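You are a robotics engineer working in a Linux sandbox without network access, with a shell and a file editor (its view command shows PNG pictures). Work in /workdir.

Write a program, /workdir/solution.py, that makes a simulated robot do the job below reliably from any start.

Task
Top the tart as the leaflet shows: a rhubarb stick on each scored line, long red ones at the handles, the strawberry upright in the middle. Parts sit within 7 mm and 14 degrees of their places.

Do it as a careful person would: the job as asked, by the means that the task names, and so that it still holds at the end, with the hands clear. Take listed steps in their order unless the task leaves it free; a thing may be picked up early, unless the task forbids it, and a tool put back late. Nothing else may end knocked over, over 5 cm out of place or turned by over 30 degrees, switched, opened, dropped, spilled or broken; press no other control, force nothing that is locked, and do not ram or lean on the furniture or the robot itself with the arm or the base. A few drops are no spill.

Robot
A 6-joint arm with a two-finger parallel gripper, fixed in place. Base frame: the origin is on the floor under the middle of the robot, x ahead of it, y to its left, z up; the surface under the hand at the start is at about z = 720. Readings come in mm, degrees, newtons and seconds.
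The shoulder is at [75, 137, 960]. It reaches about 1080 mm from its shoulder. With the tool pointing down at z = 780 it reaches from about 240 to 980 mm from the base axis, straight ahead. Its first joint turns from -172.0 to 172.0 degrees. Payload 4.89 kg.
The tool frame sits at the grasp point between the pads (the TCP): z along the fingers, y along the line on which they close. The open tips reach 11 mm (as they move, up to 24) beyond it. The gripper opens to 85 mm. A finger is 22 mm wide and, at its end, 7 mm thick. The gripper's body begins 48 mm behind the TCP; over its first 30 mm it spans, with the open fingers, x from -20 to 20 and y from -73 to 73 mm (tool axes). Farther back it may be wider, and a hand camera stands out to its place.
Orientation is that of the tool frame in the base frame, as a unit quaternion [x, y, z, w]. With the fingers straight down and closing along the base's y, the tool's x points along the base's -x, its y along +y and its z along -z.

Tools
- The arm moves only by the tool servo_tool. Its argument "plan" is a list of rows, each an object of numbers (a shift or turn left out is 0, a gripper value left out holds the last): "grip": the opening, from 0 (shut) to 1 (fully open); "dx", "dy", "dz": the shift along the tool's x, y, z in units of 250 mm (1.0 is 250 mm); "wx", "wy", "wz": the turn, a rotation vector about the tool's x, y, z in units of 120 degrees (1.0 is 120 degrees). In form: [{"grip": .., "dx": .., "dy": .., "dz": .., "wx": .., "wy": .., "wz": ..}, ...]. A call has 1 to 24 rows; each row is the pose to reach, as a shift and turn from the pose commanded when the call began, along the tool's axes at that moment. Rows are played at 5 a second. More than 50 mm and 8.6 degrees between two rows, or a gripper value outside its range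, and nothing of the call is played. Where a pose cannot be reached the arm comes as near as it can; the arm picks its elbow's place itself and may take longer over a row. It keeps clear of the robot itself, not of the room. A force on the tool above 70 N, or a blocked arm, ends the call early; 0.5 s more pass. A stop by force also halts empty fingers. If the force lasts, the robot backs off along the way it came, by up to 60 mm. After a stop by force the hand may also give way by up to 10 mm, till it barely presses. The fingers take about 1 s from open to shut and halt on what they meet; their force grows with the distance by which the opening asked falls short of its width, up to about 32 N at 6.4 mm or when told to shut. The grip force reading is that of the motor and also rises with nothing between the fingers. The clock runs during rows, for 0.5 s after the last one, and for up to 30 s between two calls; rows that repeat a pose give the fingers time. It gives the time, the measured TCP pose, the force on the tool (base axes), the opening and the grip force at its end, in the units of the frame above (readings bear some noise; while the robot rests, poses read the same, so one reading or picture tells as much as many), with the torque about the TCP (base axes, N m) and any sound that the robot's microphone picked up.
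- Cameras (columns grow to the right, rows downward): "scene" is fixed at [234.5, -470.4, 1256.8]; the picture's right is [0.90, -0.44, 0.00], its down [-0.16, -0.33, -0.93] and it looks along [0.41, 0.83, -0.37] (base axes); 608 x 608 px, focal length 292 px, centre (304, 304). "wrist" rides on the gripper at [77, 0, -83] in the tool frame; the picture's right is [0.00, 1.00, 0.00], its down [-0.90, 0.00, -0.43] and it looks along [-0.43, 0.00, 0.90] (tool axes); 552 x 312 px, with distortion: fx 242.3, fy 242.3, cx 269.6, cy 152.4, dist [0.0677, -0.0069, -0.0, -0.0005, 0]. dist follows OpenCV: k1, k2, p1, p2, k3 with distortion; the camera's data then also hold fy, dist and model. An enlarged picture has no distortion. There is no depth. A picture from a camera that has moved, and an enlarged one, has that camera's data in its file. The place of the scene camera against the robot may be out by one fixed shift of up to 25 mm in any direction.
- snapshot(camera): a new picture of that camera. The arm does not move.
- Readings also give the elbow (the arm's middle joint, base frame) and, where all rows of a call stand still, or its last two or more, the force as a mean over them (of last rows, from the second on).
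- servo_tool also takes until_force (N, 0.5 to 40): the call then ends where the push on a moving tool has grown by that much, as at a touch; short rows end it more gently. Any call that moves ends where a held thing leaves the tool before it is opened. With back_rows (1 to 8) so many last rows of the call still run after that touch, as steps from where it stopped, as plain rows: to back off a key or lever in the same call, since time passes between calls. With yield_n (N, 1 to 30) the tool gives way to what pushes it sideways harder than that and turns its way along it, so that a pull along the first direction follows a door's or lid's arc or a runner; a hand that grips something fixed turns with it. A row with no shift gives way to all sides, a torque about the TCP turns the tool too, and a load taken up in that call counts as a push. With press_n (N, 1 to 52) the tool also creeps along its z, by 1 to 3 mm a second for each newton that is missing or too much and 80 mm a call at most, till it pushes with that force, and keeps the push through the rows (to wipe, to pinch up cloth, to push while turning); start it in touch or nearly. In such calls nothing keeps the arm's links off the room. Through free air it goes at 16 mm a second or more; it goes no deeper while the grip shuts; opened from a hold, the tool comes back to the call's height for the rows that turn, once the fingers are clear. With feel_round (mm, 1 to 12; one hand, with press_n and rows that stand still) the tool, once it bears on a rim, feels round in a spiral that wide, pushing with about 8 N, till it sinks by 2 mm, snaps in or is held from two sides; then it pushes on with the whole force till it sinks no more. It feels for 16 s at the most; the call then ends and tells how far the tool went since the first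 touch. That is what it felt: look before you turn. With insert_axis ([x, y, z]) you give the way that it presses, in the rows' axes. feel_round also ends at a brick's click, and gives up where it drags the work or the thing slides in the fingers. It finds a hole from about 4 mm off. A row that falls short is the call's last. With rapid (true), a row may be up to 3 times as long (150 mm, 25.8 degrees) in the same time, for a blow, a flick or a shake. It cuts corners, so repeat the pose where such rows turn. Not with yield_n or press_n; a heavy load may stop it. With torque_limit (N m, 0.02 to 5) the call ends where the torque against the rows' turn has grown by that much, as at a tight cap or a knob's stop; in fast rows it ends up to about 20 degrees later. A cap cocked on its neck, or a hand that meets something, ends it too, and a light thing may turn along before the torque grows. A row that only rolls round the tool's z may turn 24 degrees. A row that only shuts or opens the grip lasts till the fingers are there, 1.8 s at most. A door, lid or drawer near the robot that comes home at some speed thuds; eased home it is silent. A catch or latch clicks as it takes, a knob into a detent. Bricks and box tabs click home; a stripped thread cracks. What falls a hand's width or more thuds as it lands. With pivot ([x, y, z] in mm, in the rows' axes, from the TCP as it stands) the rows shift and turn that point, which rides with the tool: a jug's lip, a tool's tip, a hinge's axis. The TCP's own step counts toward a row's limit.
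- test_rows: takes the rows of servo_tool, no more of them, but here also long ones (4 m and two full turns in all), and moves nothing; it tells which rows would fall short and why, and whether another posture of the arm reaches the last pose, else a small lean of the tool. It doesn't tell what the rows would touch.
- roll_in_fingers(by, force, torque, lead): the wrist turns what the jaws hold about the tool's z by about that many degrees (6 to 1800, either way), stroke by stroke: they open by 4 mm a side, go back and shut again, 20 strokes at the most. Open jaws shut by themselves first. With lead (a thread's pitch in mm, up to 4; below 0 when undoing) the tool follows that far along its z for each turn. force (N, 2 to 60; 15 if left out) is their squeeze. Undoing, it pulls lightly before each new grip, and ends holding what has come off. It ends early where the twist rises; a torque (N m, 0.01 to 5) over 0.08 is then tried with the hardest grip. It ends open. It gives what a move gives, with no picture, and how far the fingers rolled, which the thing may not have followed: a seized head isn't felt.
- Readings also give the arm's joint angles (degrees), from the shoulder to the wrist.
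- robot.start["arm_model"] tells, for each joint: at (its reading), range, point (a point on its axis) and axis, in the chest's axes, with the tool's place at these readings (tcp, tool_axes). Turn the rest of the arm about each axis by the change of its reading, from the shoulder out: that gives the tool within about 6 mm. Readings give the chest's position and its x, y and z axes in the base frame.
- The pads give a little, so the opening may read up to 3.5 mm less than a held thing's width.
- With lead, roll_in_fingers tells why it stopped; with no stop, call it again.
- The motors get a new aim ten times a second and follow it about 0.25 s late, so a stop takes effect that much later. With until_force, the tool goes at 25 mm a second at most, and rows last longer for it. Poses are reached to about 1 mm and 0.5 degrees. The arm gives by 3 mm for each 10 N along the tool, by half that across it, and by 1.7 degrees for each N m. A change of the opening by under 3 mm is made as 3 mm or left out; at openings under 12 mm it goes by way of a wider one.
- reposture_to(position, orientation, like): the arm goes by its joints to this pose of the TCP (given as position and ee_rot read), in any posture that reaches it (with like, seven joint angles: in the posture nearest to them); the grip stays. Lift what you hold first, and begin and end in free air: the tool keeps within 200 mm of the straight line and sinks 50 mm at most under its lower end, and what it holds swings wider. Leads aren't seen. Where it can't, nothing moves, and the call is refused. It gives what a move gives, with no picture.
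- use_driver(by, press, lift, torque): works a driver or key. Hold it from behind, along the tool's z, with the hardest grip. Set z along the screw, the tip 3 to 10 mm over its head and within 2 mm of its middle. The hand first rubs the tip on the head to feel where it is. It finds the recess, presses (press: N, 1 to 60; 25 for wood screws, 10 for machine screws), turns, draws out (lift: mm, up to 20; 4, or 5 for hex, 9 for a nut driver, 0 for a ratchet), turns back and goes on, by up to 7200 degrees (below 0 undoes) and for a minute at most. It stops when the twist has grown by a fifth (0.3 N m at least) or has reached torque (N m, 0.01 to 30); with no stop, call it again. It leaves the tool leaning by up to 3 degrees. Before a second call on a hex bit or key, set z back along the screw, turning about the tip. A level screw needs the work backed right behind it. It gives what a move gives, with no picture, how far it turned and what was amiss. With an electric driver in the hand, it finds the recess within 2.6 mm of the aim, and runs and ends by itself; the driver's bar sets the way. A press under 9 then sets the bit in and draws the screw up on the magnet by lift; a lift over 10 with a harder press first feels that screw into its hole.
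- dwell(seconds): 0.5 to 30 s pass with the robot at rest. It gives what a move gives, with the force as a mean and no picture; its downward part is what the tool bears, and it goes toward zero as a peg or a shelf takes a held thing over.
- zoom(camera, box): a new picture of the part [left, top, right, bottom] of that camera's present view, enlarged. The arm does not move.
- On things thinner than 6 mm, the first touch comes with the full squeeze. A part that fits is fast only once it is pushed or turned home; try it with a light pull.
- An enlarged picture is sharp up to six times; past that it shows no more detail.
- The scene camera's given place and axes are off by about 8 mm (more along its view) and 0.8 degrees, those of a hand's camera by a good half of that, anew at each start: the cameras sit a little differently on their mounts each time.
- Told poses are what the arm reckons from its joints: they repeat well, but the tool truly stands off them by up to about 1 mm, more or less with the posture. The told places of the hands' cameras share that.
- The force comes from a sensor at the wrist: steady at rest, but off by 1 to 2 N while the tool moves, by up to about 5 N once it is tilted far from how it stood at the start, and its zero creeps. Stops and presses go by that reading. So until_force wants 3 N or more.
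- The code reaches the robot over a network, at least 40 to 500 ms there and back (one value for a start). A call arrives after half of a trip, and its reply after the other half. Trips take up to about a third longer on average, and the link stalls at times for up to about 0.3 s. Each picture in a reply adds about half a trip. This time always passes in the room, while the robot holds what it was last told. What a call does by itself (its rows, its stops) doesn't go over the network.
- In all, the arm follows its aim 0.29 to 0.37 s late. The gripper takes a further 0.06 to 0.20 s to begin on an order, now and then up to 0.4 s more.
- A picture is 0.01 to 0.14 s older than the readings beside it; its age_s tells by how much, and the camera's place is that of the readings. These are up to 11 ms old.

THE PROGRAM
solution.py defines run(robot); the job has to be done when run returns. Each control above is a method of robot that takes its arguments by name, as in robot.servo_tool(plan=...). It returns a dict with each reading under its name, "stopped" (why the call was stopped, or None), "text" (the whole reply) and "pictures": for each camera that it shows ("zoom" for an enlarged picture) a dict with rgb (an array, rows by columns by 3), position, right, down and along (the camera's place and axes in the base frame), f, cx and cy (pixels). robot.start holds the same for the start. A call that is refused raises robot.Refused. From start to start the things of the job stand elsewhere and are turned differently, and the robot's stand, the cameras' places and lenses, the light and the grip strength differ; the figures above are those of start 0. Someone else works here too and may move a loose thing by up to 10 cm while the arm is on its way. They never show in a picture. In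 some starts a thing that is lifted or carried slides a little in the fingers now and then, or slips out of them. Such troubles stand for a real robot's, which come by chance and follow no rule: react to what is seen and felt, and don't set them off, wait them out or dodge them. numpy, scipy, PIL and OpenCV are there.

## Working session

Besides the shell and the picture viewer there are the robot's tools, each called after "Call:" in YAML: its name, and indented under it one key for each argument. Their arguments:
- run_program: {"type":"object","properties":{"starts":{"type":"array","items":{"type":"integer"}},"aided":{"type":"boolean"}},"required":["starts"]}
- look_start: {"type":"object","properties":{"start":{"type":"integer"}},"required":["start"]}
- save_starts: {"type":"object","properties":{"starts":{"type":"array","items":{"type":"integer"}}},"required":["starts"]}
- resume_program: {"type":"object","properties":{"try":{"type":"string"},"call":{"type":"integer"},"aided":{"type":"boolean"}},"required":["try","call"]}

Start 0 reads:
clock: 0.0
position: [581.2, 78.1, 1056.5]
ee_rot: [0.0, 1.0, 0.0, 0.0]
force: [0.0, 0.0, 0.0]
moment: [0.0, 0.0, 0.0]
opening: 85.0
grip_force: 0.1
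joint angles: [-6.2, 3.7, 0.0, 98.9, 102.6, 90.0, -6.2]
elbow: [88.0, 3.9, 1384.1]
chest position: [-0.1, -0.0, 959.9]
chest axes: [[1.0, 0.0002, 0.0], [-0.0002, 1.0, 0.0], [0.0, 0.0, 1.0]]
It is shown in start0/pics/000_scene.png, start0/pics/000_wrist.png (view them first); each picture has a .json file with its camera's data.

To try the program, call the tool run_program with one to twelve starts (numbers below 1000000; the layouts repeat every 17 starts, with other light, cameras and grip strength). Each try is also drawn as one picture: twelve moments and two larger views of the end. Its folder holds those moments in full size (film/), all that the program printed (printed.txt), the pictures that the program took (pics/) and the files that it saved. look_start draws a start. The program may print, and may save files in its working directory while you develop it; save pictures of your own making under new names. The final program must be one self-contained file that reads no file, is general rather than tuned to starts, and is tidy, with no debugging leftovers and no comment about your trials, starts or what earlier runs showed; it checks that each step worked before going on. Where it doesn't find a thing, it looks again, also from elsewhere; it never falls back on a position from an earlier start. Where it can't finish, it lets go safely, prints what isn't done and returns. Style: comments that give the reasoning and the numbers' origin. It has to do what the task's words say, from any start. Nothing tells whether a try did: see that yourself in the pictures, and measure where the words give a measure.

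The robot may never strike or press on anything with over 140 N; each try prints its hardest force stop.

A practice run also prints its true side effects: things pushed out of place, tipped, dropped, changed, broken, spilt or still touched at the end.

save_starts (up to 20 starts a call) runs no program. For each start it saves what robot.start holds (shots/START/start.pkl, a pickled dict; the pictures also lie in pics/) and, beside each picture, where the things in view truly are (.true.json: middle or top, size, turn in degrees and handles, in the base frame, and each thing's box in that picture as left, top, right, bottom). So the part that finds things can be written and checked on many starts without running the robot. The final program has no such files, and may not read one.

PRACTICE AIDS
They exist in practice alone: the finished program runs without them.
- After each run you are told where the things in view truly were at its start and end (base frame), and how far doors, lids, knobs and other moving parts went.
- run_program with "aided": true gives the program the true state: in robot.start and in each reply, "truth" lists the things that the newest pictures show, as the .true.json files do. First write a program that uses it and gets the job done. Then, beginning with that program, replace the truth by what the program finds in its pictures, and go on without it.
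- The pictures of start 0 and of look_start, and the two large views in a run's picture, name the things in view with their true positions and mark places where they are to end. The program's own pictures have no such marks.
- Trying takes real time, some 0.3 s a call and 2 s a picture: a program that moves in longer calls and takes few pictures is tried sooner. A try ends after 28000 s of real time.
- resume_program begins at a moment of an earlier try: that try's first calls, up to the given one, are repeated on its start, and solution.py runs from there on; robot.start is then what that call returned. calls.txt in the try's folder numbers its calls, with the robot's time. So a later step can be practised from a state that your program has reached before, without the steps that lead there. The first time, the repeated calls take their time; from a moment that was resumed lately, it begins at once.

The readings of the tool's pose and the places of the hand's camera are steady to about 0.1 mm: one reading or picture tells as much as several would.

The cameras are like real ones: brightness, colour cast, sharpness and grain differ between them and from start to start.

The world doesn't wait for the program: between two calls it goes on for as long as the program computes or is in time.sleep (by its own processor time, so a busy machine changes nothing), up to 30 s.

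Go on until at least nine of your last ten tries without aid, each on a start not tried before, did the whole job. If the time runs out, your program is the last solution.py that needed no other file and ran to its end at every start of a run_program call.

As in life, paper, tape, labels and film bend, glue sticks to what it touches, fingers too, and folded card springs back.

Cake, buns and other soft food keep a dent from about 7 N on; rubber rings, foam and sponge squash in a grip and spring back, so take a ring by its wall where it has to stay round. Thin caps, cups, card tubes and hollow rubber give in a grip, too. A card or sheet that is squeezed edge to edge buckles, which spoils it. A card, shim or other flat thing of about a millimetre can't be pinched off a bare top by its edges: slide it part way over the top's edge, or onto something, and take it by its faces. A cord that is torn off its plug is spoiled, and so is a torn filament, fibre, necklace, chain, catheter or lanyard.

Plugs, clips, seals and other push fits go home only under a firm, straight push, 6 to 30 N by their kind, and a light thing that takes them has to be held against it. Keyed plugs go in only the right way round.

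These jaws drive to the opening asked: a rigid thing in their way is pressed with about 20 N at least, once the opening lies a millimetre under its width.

```bash
cd /workdir; ls -laR . | head -50; cat start0/pics/*.json; nproc; free -g; python3 -c "import cv2, scipy, numpy; print(cv2.__version__, scipy.__version__, numpy.__version__)"; pip list 2>/dev/null
```

```text
.:
total 16
drwxr-xr-x  4 agent agent 4096 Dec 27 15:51 .
drwxr-xr-x 22 root  root  4096 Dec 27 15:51 ..
drwxr-xr-x  2 agent agent 4096 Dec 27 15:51 pics
drwxr-xr-x  3 agent agent 4096 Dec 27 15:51 start0

./pics:
total 8
drwxr-xr-x 2 agent agent 4096 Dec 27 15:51 .
drwxr-xr-x 4 agent agent 4096 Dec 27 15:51 ..

./start0:
total 12
drwxr-xr-x 3 agent agent 4096 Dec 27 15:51 .
drwxr-xr-x 4 agent agent 4096 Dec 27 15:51 ..
drwxr-xr-x 2 agent agent 4096 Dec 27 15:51 pics

./start0/pics:
total 700
drwxr-xr-x 2 agent agent   4096 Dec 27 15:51 .
drwxr-xr-x 3 agent agent   4096 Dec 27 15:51 ..
-rw-r--r-- 1 agent agent    196 Jan  1  1970 000_scene.json
-rw-r--r-- 1 agent agent 436009 Jan  1  1970 000_scene.png
-rw-r--r-- 1 agent agent    270 Jan  1  1970 000_wrist.json
-rw-r--r-- 1 agent agent 258311 Jan  1  1970 000_wrist.png
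{"position": [234.5, -470.4, 1256.8], "right": [0.8977, -0.4405, 0.0], "down": [-0.1637, -0.3335, -0.9284], "along": [0.409, 0.8335, -0.3715], "f": 292.3, "cx": 304.0, "cy": 304.0, "age_s": 0.048}{"position": [503.7, 77.8, 1139.7], "right": [-0.0001, 1.0, 0.0005], "down": [0.9035, -0.0001, 0.4285], "along": [0.4285, 0.0004, -0.9035], "f": 242.3, "cx": 269.6, "cy": 152.4, "fy": 242.3, "dist": [0.0677, -0.0069, -0.0, -0.0005, 0], "model": "radial", "age_s": 0.034}2
               total        used        free      shared  buff/cache   available
Mem:               3           0           3           0           0           3
Swap:              0           0           0
4.12.0 1.16.1 2.3.5
```

View /workdir/start0/pics/000_scene.png

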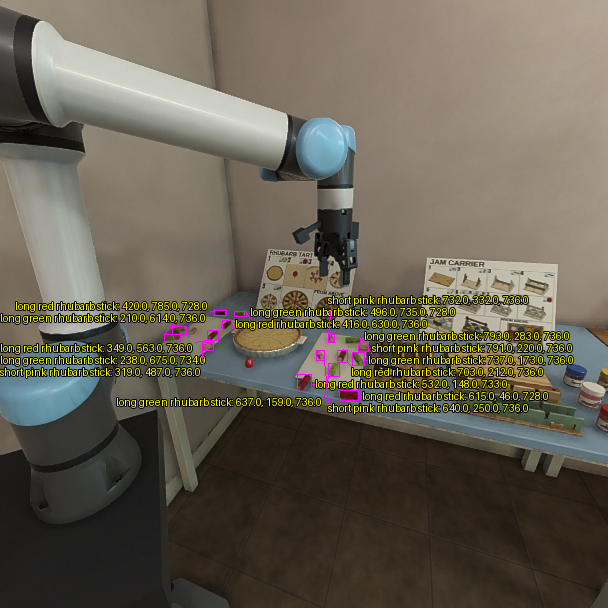

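View /workdir/start0/pics/000_wrist.png

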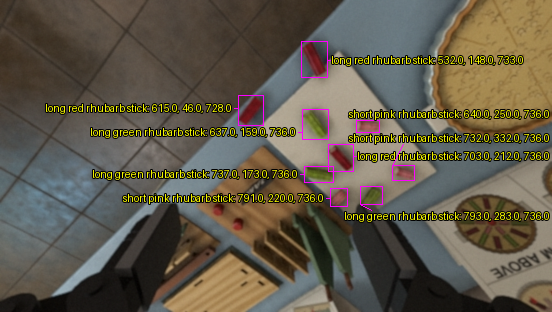

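Call:
save_starts:
  starts: [0,1,2,3,4,5,6,7,8,9,10,11,12,13,14,15,16]

```text
shots/0: start.pkl, pics/000_scene.true.json, pics/000_wrist.true.json
shots/1: start.pkl, pics/000_scene.true.json, pics/000_wrist.true.json
shots/2: start.pkl, pics/000_scene.true.json, pics/000_wrist.true.json
shots/3: start.pkl, pics/000_scene.true.json, pics/000_wrist.true.json
shots/4: start.pkl, pics/000_scene.true.json, pics/000_wrist.true.json
shots/5: start.pkl, pics/000_scene.true.json, pics/000_wrist.true.json
shots/6: start.pkl, pics/000_scene.true.json, pics/000_wrist.true.json
shots/7: start.pkl, pics/000_scene.true.json, pics/000_wrist.true.json
shots/8: start.pkl, pics/000_scene.true.json, pics/000_wrist.true.json
shots/9: start.pkl, pics/000_scene.true.json, pics/000_wrist.true.json
shots/10: start.pkl, pics/000_scene.true.json, pics/000_wrist.true.json
shots/11: start.pkl, pics/000_scene.true.json, pics/000_wrist.true.json
shots/12: start.pkl, pics/000_scene.true.json, pics/000_wrist.true.json
shots/13: start.pkl, pics/000_scene.true.json, pics/000_wrist.true.json
shots/14: start.pkl, pics/000_scene.true.json, pics/000_wrist.true.json
shots/15: start.pkl, pics/000_scene.true.json, pics/000_wrist.true.json
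shots/16: start.pkl, pics/000_scene.true.json, pics/000_wrist.true.json
```

Call:
look_start:
  start: 1

```text
clock: 0.0
position: [437.0, 282.5, 1037.8]
ee_rot: [0.0, 1.0, 0.0, 0.0]
force: [0.0, 0.0, 0.0]
moment: [0.0, 0.0, 0.0]
opening: 85.2
grip_force: 0.0
joint angles: [20.3, -3.5, 0.0, 109.0, 105.4, 90.0, 20.3]
elbow: [33.0, -3.0, 1383.9]
chest position: [-0.1, -0.1, 960.2]
chest axes: [[1.0, 0.0, 0.0], [0.0, 1.0, 0.0], [0.0, 0.0, 1.0]]
pictures: runs/002_start1/pics/000_scene.png, runs/002_start1/pics/000_wrist.png
```

```bash
cd /workdir; ls -R shots/0; cat shots/0/pics/000_scene.true.json; echo; cat shots/0/pics/000_wrist.true.json; python3 -c "
import pickle
d=pickle.load(open('shots/0/start.pkl','rb'))
for k,v in d.items():
    if k=='pictures':
        for c,p in v.items(): print(c,{a:(b if a!='rgb' else b.shape) for a,b in p.items()})
    else: print(k,v)
"
```

```text
shots/0:
pics
start.pkl

shots/0/pics:
000_scene.json
000_scene.png
000_scene.true.json
000_wrist.json
000_wrist.png
000_wrist.true.json
{"time_s": 0.0, "things": [{"name": "long red rhubarb stick", "centre": [416.0, 630.0, 736.0], "size": [50.0, 19.0, 16.0], "yaw": 51.0, "tilt": 0, "foot_top_z": [728.0, 744.0], "box": [222, 320, 231, 329]}, {"name": "long green rhubarb stick", "centre": [210.0, 614.0, 736.0], "size": [50.0, 19.0, 16.0], "yaw": 162.0, "tilt": 0, "foot_top_z": [728.0, 744.0], "box": [164, 334, 180, 341]}, {"name": "long red rhubarb stick", "centre": [532.0, 148.0, 733.0], "size": [50.0, 19.0, 16.0], "yaw": 32.0, "tilt": 10, "foot_top_z": [720.0, 745.0], "box": [297, 374, 311, 391]}, {"name": "long green rhubarb stick", "centre": [496.0, 735.0, 728.0], "size": [50.0, 19.0, 16.0], "yaw": 134.0, "tilt": 0, "foot_top_z": [720.0, 736.0], "box": [234, 311, 246, 316]}, {"name":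 "long red rhubarb stick", "centre": [420.0, 785.0, 728.0], "size": [50.0, 19.0, 16.0], "yaw": -34.0, "tilt": 0, "foot_top_z": [720.0, 736.0], "box": [214, 310, 226, 315]}, {"name": "long green rhubarb stick", "centre": [737.0, 173.0, 736.0], "size": [50.0, 19.0, 16.0], "yaw": 78.0, "tilt": 0, "foot_top_z": [728.0, 744.0], "box": [352, 352, 364, 365]}, {"name": "long red rhubarb stick", "centre": [703.0, 212.0, 736.0], "size": [50.0, 19.0, 16.0], "yaw": -137.0, "tilt": 0, "foot_top_z": [728.0, 744.0], "box": [337, 350, 347, 362]}, {"name": "long green rhubarb stick", "centre": [238.0, 675.0, 734.0], "size": [50.0, 19.0, 16.0], "yaw": -22.0, "tilt": 14, "foot_top_z": [720.0, 748.0], "box": [172, 326, 186, 334]}, {"name": "long red rhubarb stick", "centre": [615.0, 46.0, 728.0], "size": [50.0, 19.0, 16.0], "yaw": 143.0, "tilt": 177, "foot_top_z": [719.0, 736.0], "box": [339, 390, 358, 400]}, {"name": "long green rhubarb stick", "centre": [637.0, 159.0, 736.0], "size": [50.0, 19.0, 16.0], "yaw": -141.0, "tilt": 0, "foot_top_z": [728.0, 744.0], "box": [328, 363, 339, 376]}, {"name": "long red rhubarb stick", "centre": [349.0, 563.0, 736.0], "size": [50.0, 19.0, 16.0], "yaw": 52.0, "tilt": 0, "foot_top_z": [728.0, 744.0], "box": [207, 330, 218, 340]}, {"name": "long green rhubarb stick", "centre": [793.0, 283.0, 736.0], "size": [50.0, 19.0, 16.0], "yaw": -22.0, "tilt": 0, "foot_top_z": [728.0, 744.0], "box": [345, 337, 360, 343]}, {"name": "short pink rhubarb stick", "centre": [319.0, 487.0, 736.0], "size": [32.0, 16.0, 16.0], "yaw": -172.0, "tilt": 0, "foot_top_z": [728.0, 744.0], "box": [202, 342, 213, 350]}, {"name": "short pink rhubarb stick", "centre": [640.0, 250.0, 736.0], "size": [32.0, 16.0, 16.0], "yaw": 85.0, "tilt": 0, "foot_top_z": [728.0, 744.0], "box": [316, 350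, 324, 360]}, {"name": "short pink rhubarb stick", "centre": [732.0, 332.0, 736.0], "size": [32.0, 16.0, 16.0], "yaw": 72.0, "tilt": 0, "foot_top_z": [728.0, 744.0], "box": [328, 334, 334, 342]}, {"name": "short pink rhubarb stick", "centre": [791.0, 220.0, 736.0], "size": [32.0, 16.0, 16.0], "yaw": -37.0, "tilt": 0, "foot_top_z": [728.0, 744.0], "box": [358, 345, 368, 351]}]}
{"time_s": 0.0, "things": [{"name": "long red rhubarb stick", "centre": [416.0, 630.0, 736.0], "size": [50.0, 19.0, 16.0], "yaw": 51.0, "tilt": 0, "foot_top_z": [728.0, 744.0]}, {"name": "long green rhubarb stick", "centre": [210.0, 614.0, 736.0], "size": [50.0, 19.0, 16.0], "yaw": 162.0, "tilt": 0, "foot_top_z": [728.0, 744.0]}, {"name": "long red rhubarb stick", "centre": [532.0, 148.0, 733.0], "size": [50.0, 19.0, 16.0], "yaw": 32.0, "tilt": 10, "foot_top_z": [720.0, 745.0], "box": [301, 41, 327, 77]}, {"name": "long green rhubarb stick", "centre": [496.0, 735.0, 728.0], "size": [50.0, 19.0, 16.0], "yaw": 134.0, "tilt": 0, "foot_top_z": [720.0, 736.0]}, {"name": "long red rhubarb stick", "centre": [420.0, 785.0, 728.0], "size": [50.0, 19.0, 16.0], "yaw": -34.0, "tilt": 0, "foot_top_z": [720.0, 736.0]}, {"name": "long green rhubarb stick", "centre": [737.0, 173.0, 736.0], "size": [50.0, 19.0, 16.0], "yaw": 78.0, "tilt": 0, "foot_top_z": [728.0, 744.0], "box": [304, 166, 333, 182]}, {"name": "long red rhubarb stick", "centre": [703.0, 212.0, 736.0], "size": [50.0, 19.0, 16.0], "yaw": -137.0, "tilt": 0, "foot_top_z": [728.0, 744.0], "box": [328, 144, 353, 171]}, {"name": "long green rhubarb stick", "centre": [238.0, 675.0, 734.0], "size": [50.0, 19.0, 16.0], "yaw": -22.0, "tilt": 14, "foot_top_z": [720.0, 748.0]}, {"name": "long red rhubarb stick", "centre": [615.0, 46.0, 728.0], "size": [50.0, 19.0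, 16.0], "yaw": 143.0, "tilt": 177, "foot_top_z": [719.0, 736.0], "box": [238, 95, 263, 125]}, {"name": "long green rhubarb stick", "centre": [637.0, 159.0, 736.0], "size": [50.0, 19.0, 16.0], "yaw": -141.0, "tilt": 0, "foot_top_z": [728.0, 744.0], "box": [302, 109, 328, 139]}, {"name": "long red rhubarb stick", "centre": [349.0, 563.0, 736.0], "size": [50.0, 19.0, 16.0], "yaw": 52.0, "tilt": 0, "foot_top_z": [728.0, 744.0]}, {"name": "long green rhubarb stick", "centre": [793.0, 283.0, 736.0], "size": [50.0, 19.0, 16.0], "yaw": -22.0, "tilt": 0, "foot_top_z": [728.0, 744.0], "box": [360, 186, 382, 204]}, {"name": "short pink rhubarb stick", "centre": [319.0, 487.0, 736.0], "size": [32.0, 16.0, 16.0], "yaw": -172.0, "tilt": 0, "foot_top_z": [728.0, 744.0]}, {"name": "short pink rhubarb stick", "centre": [640.0, 250.0, 736.0], "size": [32.0, 16.0, 16.0], "yaw": 85.0, "tilt": 0, "foot_top_z": [728.0, 744.0], "box": [356, 120, 379, 132]}, {"name": "short pink rhubarb stick", "centre": [732.0, 332.0, 736.0], "size": [32.0, 16.0, 16.0], "yaw": 72.0, "tilt": 0, "foot_top_z": [728.0, 744.0], "box": [392, 165, 414, 180]}, {"name": "short pink rhubarb stick", "centre": [791.0, 220.0, 736.0], "size": [32.0, 16.0, 16.0], "yaw": -37.0, "tilt": 0, "foot_top_z": [728.0, 744.0], "box": [330, 188, 347, 206]}]}stopped None
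text clock: 0.0
position: [581.2, 78.1, 1056.5]
ee_rot: [0.0, 1.0, 0.0, 0.0]
force: [0.0, 0.0, 0.0]
moment: [0.0, 0.0, 0.0]
opening: 85.0
grip_force: 0.1
joint angles: [-6.2, 3.7, 0.0, 98.9, 102.6, 90.0, -6.2]
elbow: [88.0, 3.9, 1384.1]
chest position: [-0.1, -0.0, 959.9]
chest axes: [[1.0, 0.0002, 0.0], [-0.0002, 1.0, 0.0], [0.0, 0.0, 1.0]]
clock 0.0
position [581.2, 78.1, 1056.5]
ee_rot [0.0, 1.0, 0.0, 0.0]
force [0.0, 0.0, 0.0]
moment [0.0, 0.0, 0.0]
opening 85.0
grip_force 0.1
joint angles [-6.2, 3.7, 0.0, 98.9, 102.6, 90.0, -6.2]
elbow [88.0, 3.9, 1384.1]
chest position [-0.1, -0.0, 959.9]
chest axes [[1.0, 0.0002, 0.0], [-0.0002, 1.0, 0.0], [0.0, 0.0, 1.0]]
scene {'position': array([ 234.5, -470.4, 1256.8]), 'right': array([ 0.8977, -0.4405,  0.    ]), 'down': array([-0.1637, -0.3335, -0.9284]), 'along': array([ 0.409 ,  0.8335, -0.3715]), 'f': 292.3, 'cx': 304.0, 'cy': 304.0, 'age_s': 0.048, 'rgb': (608, 608, 3)}
wrist {'position': array([ 503.7,   77.8, 1139.7]), 'right': array([-1.e-04,  1.e+00,  5.e-04]), 'down': array([ 9.035e-01, -1.000e-04,  4.285e-01]), 'along': array([ 4.285e-01,  4.000e-04, -9.035e-01]), 'f': 242.3, 'cx': 269.6, 'cy': 152.4, 'fy': 242.3, 'dist': array([ 0.0677, -0.0069, -0.    , -0.0005,  0.    ]), 'model': 'radial', 'age_s': 0.034, 'rgb': (312, 552, 3)}
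arm_model {'at': [-6.23, 3.68, 0.0, 98.91, 102.58, 90.0, -6.22], 'range': [[-170.0, 170.0], [-95.0, 112.0], [0.0, 0.0], [2.0, 164.0], [-66.0, 273.0], [-170.0, 170.0], [-175.0, 175.0]], 'point': [[60.0, 0.0, 0.0], [75.0, 137.2, 0.0], [75.0, 137.2, 0.0], [87.9, 4.0, 424.1], [468.2, -37.5, 338.6], [482.0, 88.8, 338.6], [581.4, 77.9, 238.6]], 'axis': [[0.0, 0.0, 1.0], [0.1085, 0.9941, 0.0], [0.0, 0.0, 0.0], [0.1085, 0.9941, 0.0], [-0.1085, -0.9941, 0.0], [-0.9941, 0.1085, 0.0004], [-0.0004, 0.0001, -1.0]], 'slides': [False, False, False, False, False, False, False], 'tcp': [581.3, 77.9, 96.5], 'tool_axes': [[-1.0, 0.0001, 0.0004], [0.0001, 1.0, 0.0001], [-0.0004, 0.0001, -1.0]]}
```

View /workdir/runs/002_start1/pics/000_scene.png

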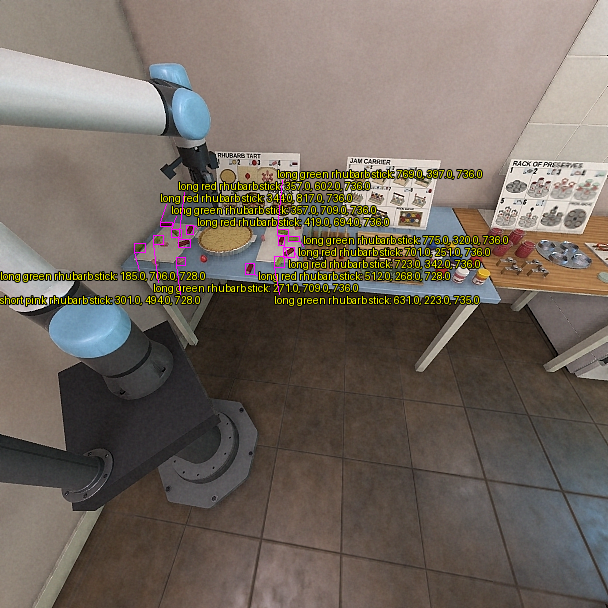

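View /workdir/runs/002_start1/pics/000_wrist.png

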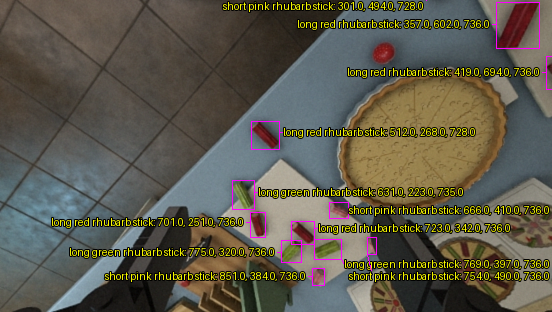

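```bash
cd /workdir; mkdir -p tmp; cat > sheet.py <<'E'
import pickle, numpy as np, cv2
W=[];S=[]
for i in range(17):
    d=pickle.load(open(f'shots/{i}/start.pkl','rb'))
    p=d['pictures']
    w=p['wrist'];s=p['scene']
    print(i,d['position'],d['ee_rot'],d['joint angles'],w['rgb'].shape,round(w['f'],1),w.get('dist'),w['position']-d['position'],s['rgb'].shape,s['f'],s['position'],s.get('dist'))
    W.append(cv2.resize(w['rgb'],(552,312)));S.append(cv2.resize(s['rgb'],(500,500)))
W.append(W[0]*0);S.append(S[0]*0)
cv2.imwrite('tmp/w.png',np.vstack([np.hstack(W[i:i+3]) for i in range(0,18,3)])[...,::-1])
cv2.imwrite('tmp/s1.png',np.vstack([np.hstack(S[i:i+3]) for i in range(0,9,3)])[...,::-1])
cv2.imwrite('tmp/s2.png',np.vstack([np.hstack(S[i:i+3]) for i in range(9,18,3)])[...,::-1])
E
python3 sheet.py
```

```text
0 [581.2, 78.1, 1056.5] [0.0, 1.0, 0.0, 0.0] [-6.2, 3.7, 0.0, 98.9, 102.6, 90.0, -6.2] (312, 552, 3) 242.3 [ 0.0677 -0.0069 -0.     -0.0005  0.    ] [-77.5  -0.3  83.2] (608, 608, 3) 292.3 [ 234.5 -470.4 1256.8] None
1 [437.0, 282.5, 1037.8] [0.0, 1.0, 0.0, 0.0] [20.3, -3.5, 0.0, 109.0, 105.4, 90.0, 20.3] (312, 552, 3) 242.3 [ 0.0677 -0.0069 -0.     -0.0005  0.    ] [-76.7   0.6  83. ] (608, 608, 3) 241.4 [ 233.7 -481.7 1402.8] None
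2 [193.8, 543.1, 1025.8] [0.0, 1.0, 0.0, 0.0] [62.3, 9.1, 0.0, 97.4, 106.6, 90.0, 62.3] (312, 552, 3) 242.3 [ 0.0677 -0.0069 -0.     -0.0005  0.    ] [-77.2  -0.3  83.4] (608, 608, 3) 238.3 [  64.8 -480.3 1404.5] None
3 [96.8, 482.5, 968.9] [0.001, 1.0, -0.001, 0.0] [69.6, 1.9, 0.0, 114.4, 116.3, 90.1, 69.7] (312, 552, 3) 242.3 [ 0.0677 -0.0069 -0.     -0.0005  0.    ] [-76.5   0.8  83.2] (608, 608, 3) 294.3 [  67.  -621.6 1417.3] None
4 [525.0, 196.0, 999.9] [0.0, 1.0, -0.001, 0.0] [7.5, 2.9, 0.0, 108.4, 111.3, 90.1, 7.5] (312, 552, 3) 242.3 [ 0.0677 -0.0069 -0.     -0.0005  0.    ] [-77.3  -0.6  83. ] (608, 608, 3) 274.3 [ 227.6 -473.1 1248.1] None
5 [481.0, -111.8, 1068.8] [0.0, 1.0, 0.0, 0.0] [-32.8, -9.7, 0.0, 109.7, 100.1, 90.0, -32.8] (312, 552, 3) 242.3 [ 0.0677 -0.0069 -0.     -0.0005  0.    ] [-76.5   0.3  83.2] (608, 608, 3) 299.2 [ 238.4 -635.9 1403.1] None
6 [205.4, 585.2, 981.0] [0.0, 1.0, 0.0, 0.0] [63.2, 16.8, 0.0, 94.7, 111.5, 90.0, 63.2] (312, 552, 3) 242.3 [ 0.0677 -0.0069 -0.     -0.0005  0.    ] [-76.1  -0.4  83.4] (608, 608, 3) 245.3 [  62.1 -476.8 1406.1] None
7 [282.1, 483.3, 1042.8] [0.0, 1.0, -0.001, 0.0] [50.7, 4.8, 0.0, 99.7, 104.5, 90.0, 50.7] (312, 552, 3) 242.3 [ 0.0677 -0.0069 -0.     -0.0005  0.    ] [-77.1   0.5  83.3] (608, 608, 3) 238.3 [ 228.3 -466.8 1420.7] None
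8 [555.9, 273.4, 1037.1] [-0.001, 1.0, -0.001, 0.0] [15.2, 9.7, 0.0, 95.1, 104.7, 90.1, 15.2] (312, 552, 3) 242.3 [ 0.0677 -0.0069 -0.     -0.0005  0.    ] [-76.5   0.   83.1] (608, 608, 3) 270.1 [ 232.7 -618.2 1420.8] None
9 [2.6, 456.3, 1011.2] [0.0, 1.0, 0.001, 0.0] [80.2, -4.0, 0.0, 113.5, 109.6, 90.0, 80.2] (312, 552, 3) 242.3 [ 0.0677 -0.0069 -0.     -0.0005  0.    ] [-77.   -0.3  83.2] (608, 608, 3) 263.7 [ 398.5 -471.4 1249.1] None
10 [45.3, 385.0, 941.7] [0.002, 1.0, 0.0, -0.001] [71.8, -10.8, 0.0, 130.4, 119.5, 90.0, 72.0] (312, 552, 3) 242.3 [ 0.0677 -0.0069 -0.     -0.0005  0.    ] [-77.2   0.6  83.3] (608, 608, 3) 250.2 [  55.8 -471.3 1409.9] None
11 [9.8, 432.5, 1001.1] [0.0, 1.0, 0.0, 0.0] [78.7, -7.1, 0.0, 117.8, 110.7, 90.0, 78.7] (312, 552, 3) 242.3 [ 0.0677 -0.0069 -0.     -0.0005  0.    ] [-77.4  -0.6  83.3] (608, 608, 3) 271.0 [  57.5 -617.4 1418.4] None
12 [526.7, 191.5, 966.2] [-0.001, 1.0, 0.0, -0.001] [6.9, 4.8, 0.0, 111.7, 116.5, 89.9, 6.8] (312, 552, 3) 242.3 [ 0.0677 -0.0069 -0.     -0.0005  0.    ] [-77.1  -0.9  83. ] (608, 608, 3) 240.8 [ 399.3 -626.5 1403.4] None
13 [-59.7, 449.2, 1020.3] [-0.002, 1.0, -0.001, 0.001] [88.2, -3.6, 0.0, 111.8, 108.1, 90.1, 88.1] (312, 552, 3) 242.3 [ 0.0677 -0.0069 -0.     -0.0005  0.    ] [-77.4   0.8  82.7] (608, 608, 3) 227.7 [ 219.3  507.3 1395.3] None
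14 [274.2, 569.8, 992.5] [0.0, 1.0, 0.0, 0.0] [56.7, 17.1, 0.0, 92.6, 109.6, 90.0, 56.6] (312, 552, 3) 242.3 [ 0.0677 -0.0069 -0.     -0.0005  0.    ] [-76.9   0.6  82.9] (608, 608, 3) 248.3 [  60.8 -472.4 1410.6] None
15 [488.4, -347.7, 989.1] [0.0, 1.0, 0.0, 0.0] [-53.1, 9.8, 0.0, 102.4, 112.2, 90.0, -53.1] (312, 552, 3) 242.3 [ 0.0677 -0.0069 -0.     -0.0005  0.    ] [-76.8   0.4  82.8] (608, 608, 3) 226.8 [  73.2 -648.2 1243.1] None
16 [130.3, 478.2, 1049.6] [0.0, 1.0, 0.001, -0.001] [65.5, -2.2, 0.0, 105.9, 103.7, 89.9, 65.5] (312, 552, 3) 242.3 [ 0.0677 -0.0069 -0.     -0.0005  0.    ] [-76.9   0.7  83.4] (608, 608, 3) 304.0 [  59.3 -468.  1417.9] None
```

View /workdir/tmp/w.png

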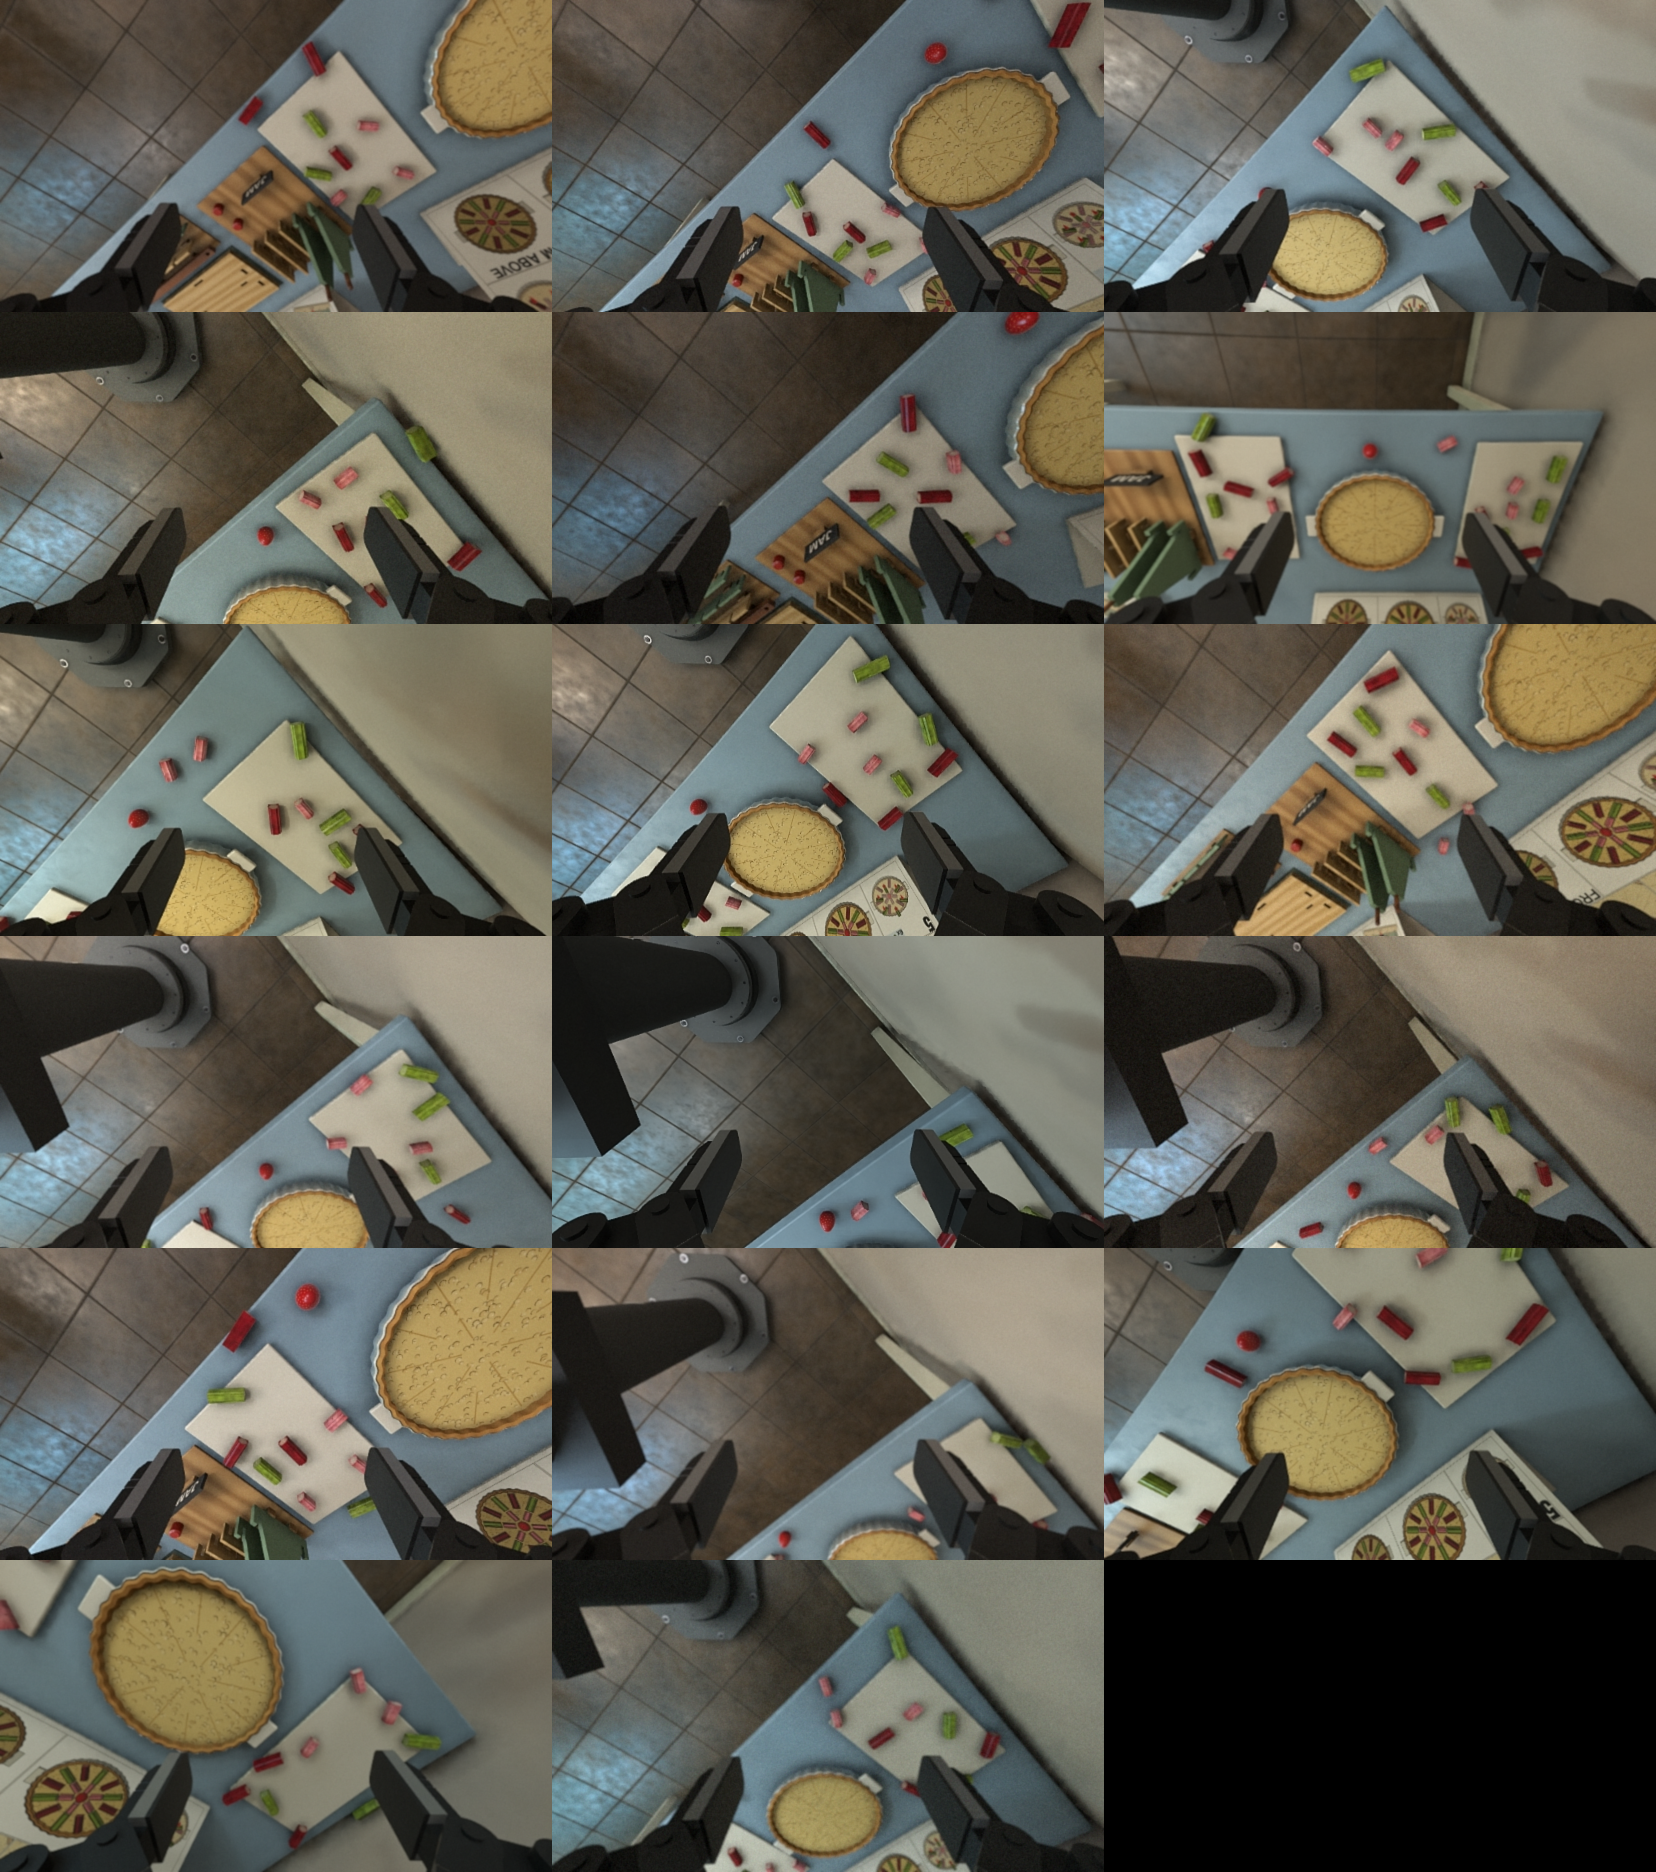

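View /workdir/tmp/s1.png

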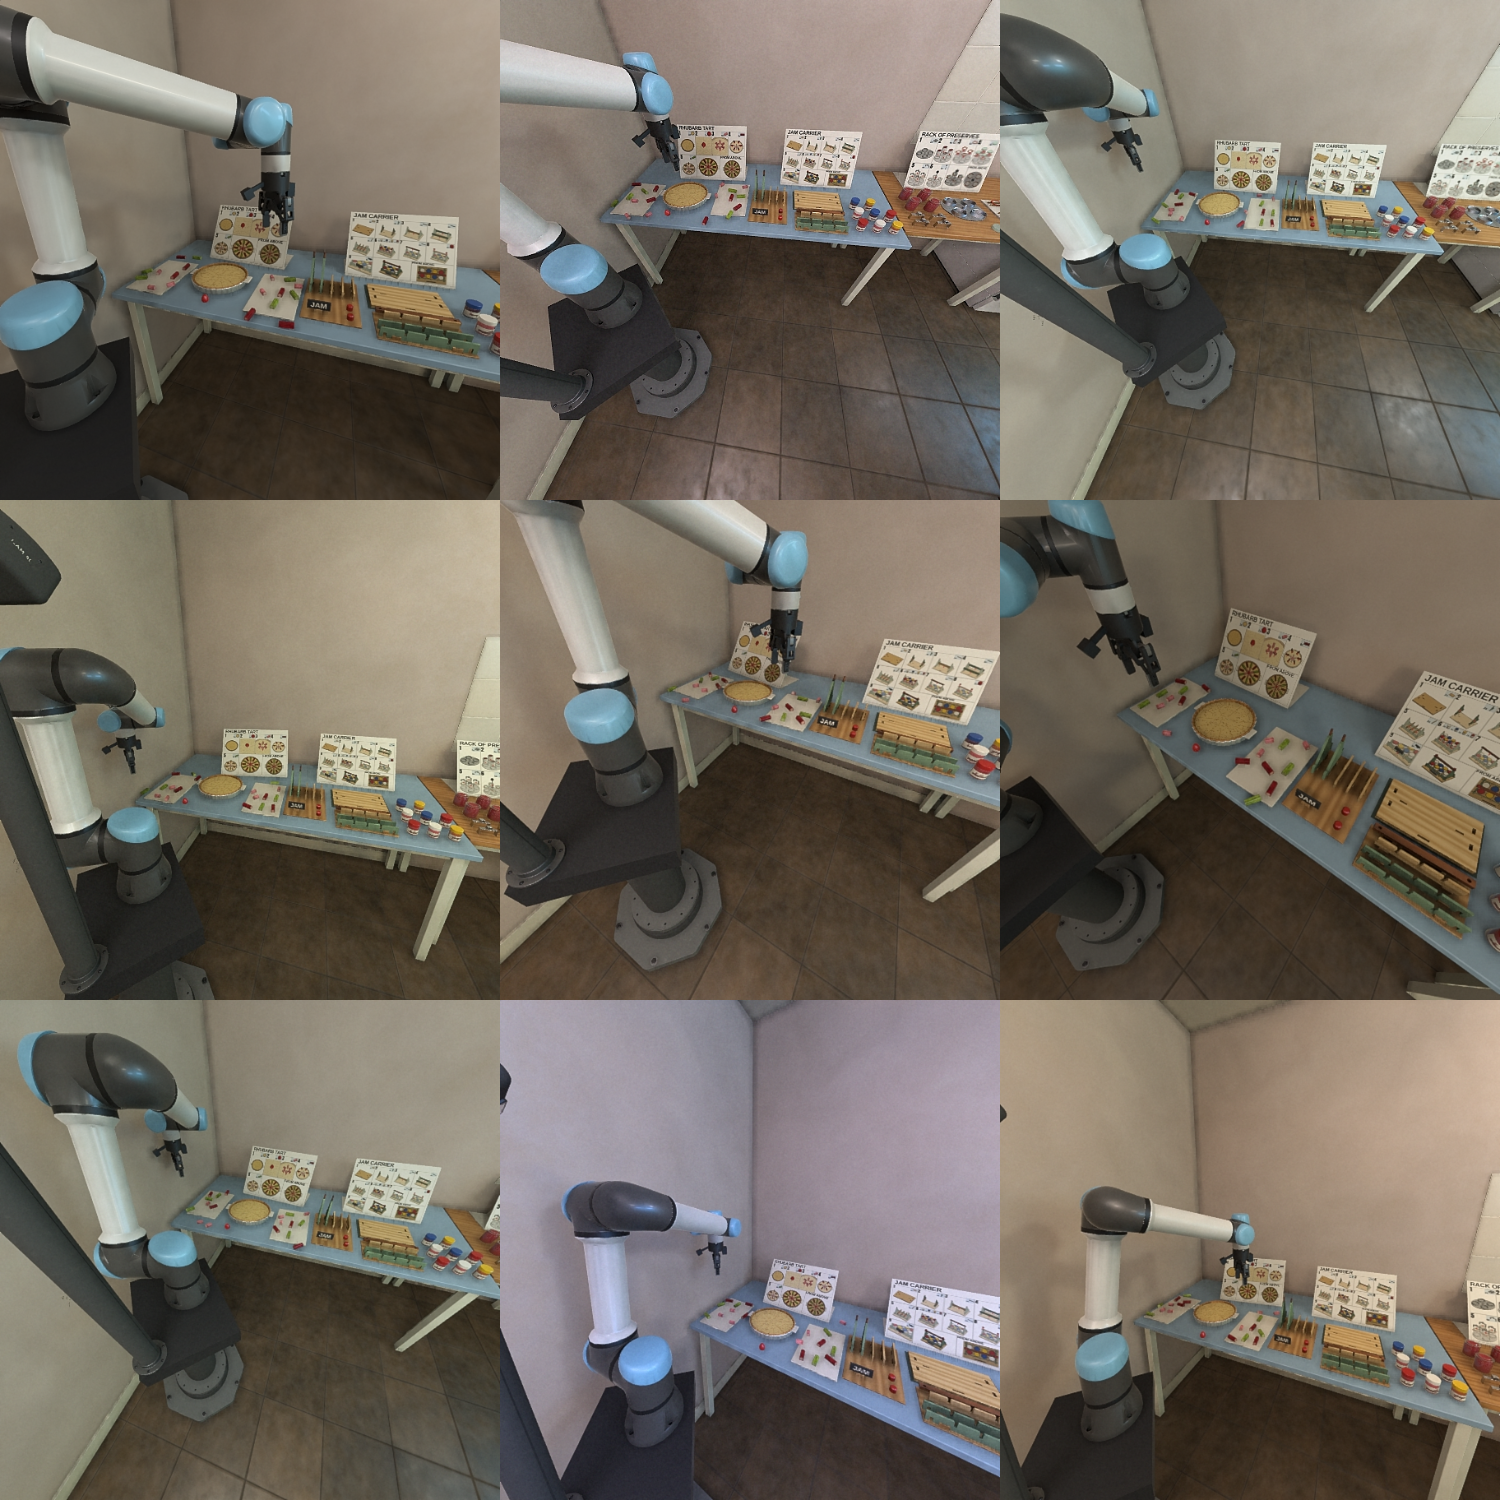

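```bash
cd /workdir; python3 -c "
import json,collections
for i in range(17):
    a=json.load(open(f'shots/{i}/pics/000_scene.true.json'))['things']
    b=json.load(open(f'shots/{i}/pics/000_wrist.true.json'))['things']
    print(i,len(a),len(b),dict(collections.Counter(t['name'] for t in a)), [(t['name'][:9],t['tilt'],t['foot_top_z']) for t in a if t['tilt']>2])
    print('   ', set(tuple(t['size']) for t in a), set(k for t in a for k in t), min(t['foot_top_z'][0] for t in a))
"
```

```text
0 16 16 {'long red rhubarb stick': 6, 'long green rhubarb stick': 6, 'short pink rhubarb stick': 4} [('long red ', 10, [720.0, 745.0]), ('long gree', 14, [720.0, 748.0]), ('long red ', 177, [719.0, 736.0])]
    {(50.0, 19.0, 16.0), (32.0, 16.0, 16.0)} {'box', 'tilt', 'foot_top_z', 'name', 'yaw', 'size', 'centre'} 719.0
1 16 16 {'long red rhubarb stick': 6, 'long green rhubarb stick': 6, 'short pink rhubarb stick': 4} [('long gree', 16, [720.0, 750.0])]
    {(50.0, 19.0, 16.0), (32.0, 16.0, 16.0)} {'box', 'tilt', 'foot_top_z', 'name', 'yaw', 'size', 'centre'} 720.0
2 16 16 {'long red rhubarb stick': 6, 'long green rhubarb stick': 6, 'short pink rhubarb stick': 3, 'strawberry': 1} [('long gree', 15, [720.0, 746.0]), ('long red ', 32, [720.0, 743.0])]
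    {(27.0, 27.0, 29.0), (50.0, 19.0, 16.0), (32.0, 16.0, 16.0)} {'box', 'tilt', 'foot_top_z', 'name', 'yaw', 'size', 'centre'} 720.0
3 16 16 {'long red rhubarb stick': 6, 'long green rhubarb stick': 5, 'short pink rhubarb stick': 4, 'strawberry': 1} [('long gree', 172, [718.0, 738.0]), ('long gree', 28, [720.0, 743.0])]
    {(27.0, 27.0, 29.0), (50.0, 19.0, 16.0), (32.0, 16.0, 16.0)} {'box', 'tilt', 'foot_top_z', 'name', 'yaw', 'size', 'centre'} 718.0
4 16 16 {'long red rhubarb stick': 5, 'long green rhubarb stick': 6, 'short pink rhubarb stick': 5} [('short pin', 25, [720.0, 748.0])]
    {(50.0, 19.0, 16.0), (32.0, 16.0, 16.0)} {'box', 'tilt', 'foot_top_z', 'name', 'yaw', 'size', 'centre'} 720.0
5 16 16 {'long red rhubarb stick': 6, 'long green rhubarb stick': 6, 'short pink rhubarb stick': 4} [('long gree', 11, [720.0, 746.0])]
    {(50.0, 19.0, 16.0), (32.0, 16.0, 16.0)} {'box', 'tilt', 'foot_top_z', 'name', 'yaw', 'size', 'centre'} 720.0
6 16 16 {'long red rhubarb stick': 6, 'long green rhubarb stick': 6, 'short pink rhubarb stick': 3, 'strawberry': 1} [('long red ', 12, [720.0, 745.0])]
    {(27.0, 27.0, 29.0), (50.0, 19.0, 16.0), (32.0, 16.0, 16.0)} {'box', 'tilt', 'foot_top_z', 'name', 'yaw', 'size', 'centre'} 720.0
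7 16 16 {'long red rhubarb stick': 6, 'long green rhubarb stick': 6, 'short pink rhubarb stick': 4} [('long red ', 34, [720.0, 744.0])]
    {(50.0, 19.0, 16.0), (32.0, 16.0, 16.0)} {'box', 'tilt', 'foot_top_z', 'name', 'yaw', 'size', 'centre'} 720.0
8 16 16 {'long red rhubarb stick': 6, 'long green rhubarb stick': 4, 'short pink rhubarb stick': 4, 'strawberry': 1, 'pastry board': 1} [('short pin', 25, [720.0, 749.0])]
    {(27.0, 27.0, 29.0), (50.0, 19.0, 16.0), (32.0, 16.0, 16.0), (185.0, 300.0, 8.0)} {'box', 'tilt', 'foot_top_z', 'name', 'yaw', 'size', 'centre'} 720.0
9 16 16 {'long red rhubarb stick': 6, 'long green rhubarb stick': 6, 'short pink rhubarb stick': 4} []
    {(50.0, 19.0, 16.0), (32.0, 16.0, 16.0)} {'box', 'tilt', 'foot_top_z', 'name', 'yaw', 'size', 'centre'} 720.0
10 13 13 {'long red rhubarb stick': 6, 'long green rhubarb stick': 5, 'short pink rhubarb stick': 1, 'strawberry': 1} [('long red ', 165, [717.0, 740.0]), ('long gree', 15, [720.0, 749.0])]
    {(27.0, 27.0, 29.0), (50.0, 19.0, 16.0), (32.0, 16.0, 16.0)} {'box', 'tilt', 'foot_top_z', 'name', 'yaw', 'size', 'centre'} 717.0
11 16 16 {'long green rhubarb stick': 6, 'long red rhubarb stick': 4, 'short pink rhubarb stick': 5, 'strawberry': 1} [('long gree', 16, [720.0, 746.0]), ('long gree', 19, [720.0, 750.0]), ('short pin', 88, [720.0, 736.0])]
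    {(27.0, 27.0, 29.0), (50.0, 19.0, 16.0), (32.0, 16.0, 16.0)} {'box', 'tilt', 'foot_top_z', 'name', 'yaw', 'size', 'centre'} 720.0
12 16 16 {'long green rhubarb stick': 5, 'long red rhubarb stick': 5, 'short pink rhubarb stick': 3, 'strawberry': 1, 'pastry board': 1, 'chalk sign': 1} [('long red ', 177, [719.0, 736.0])]
    {(50.0, 19.0, 16.0), (185.0, 300.0, 8.0), (80.0, 6.0, 45.0), (32.0, 16.0, 16.0), (27.0, 27.0, 29.0)} {'box', 'tilt', 'foot_top_z', 'name', 'yaw', 'size', 'centre'} 719.0
13 16 16 {'long red rhubarb stick': 6, 'long green rhubarb stick': 6, 'short pink rhubarb stick': 4} [('long gree', 19, [720.0, 748.0]), ('long red ', 10, [720.0, 745.0]), ('long gree', 164, [717.0, 737.0]), ('long gree', 17, [720.0, 747.0]), ('short pin', 177, [719.0, 736.0]), ('short pin', 29, [720.0, 749.0])]
    {(50.0, 19.0, 16.0), (32.0, 16.0, 16.0)} {'box', 'tilt', 'foot_top_z', 'name', 'yaw', 'size', 'centre'} 717.0
14 16 16 {'long red rhubarb stick': 6, 'long green rhubarb stick': 6, 'short pink rhubarb stick': 3, 'strawberry': 1} [('long gree', 14, [720.0, 747.0]), ('long red ', 16, [720.0, 750.0]), ('short pin', 24, [720.0, 748.0])]
    {(27.0, 27.0, 29.0), (50.0, 19.0, 16.0), (32.0, 16.0, 16.0)} {'box', 'tilt', 'foot_top_z', 'name', 'yaw', 'size', 'centre'} 720.0
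15 16 16 {'long red rhubarb stick': 6, 'long green rhubarb stick': 6, 'short pink rhubarb stick': 4} [('long gree', 156, [716.0, 738.0]), ('long red ', 10, [720.0, 744.0]), ('long gree', 19, [720.0, 750.0])]
    {(50.0, 19.0, 16.0), (32.0, 16.0, 16.0)} {'box', 'tilt', 'foot_top_z', 'name', 'yaw', 'size', 'centre'} 716.0
16 16 16 {'long red rhubarb stick': 6, 'long green rhubarb stick': 6, 'short pink rhubarb stick': 4} [('long gree', 11, [720.0, 746.0])]
    {(50.0, 19.0, 16.0), (32.0, 16.0, 16.0)} {'box', 'tilt', 'foot_top_z', 'name', 'yaw', 'size', 'centre'} 720.0
```

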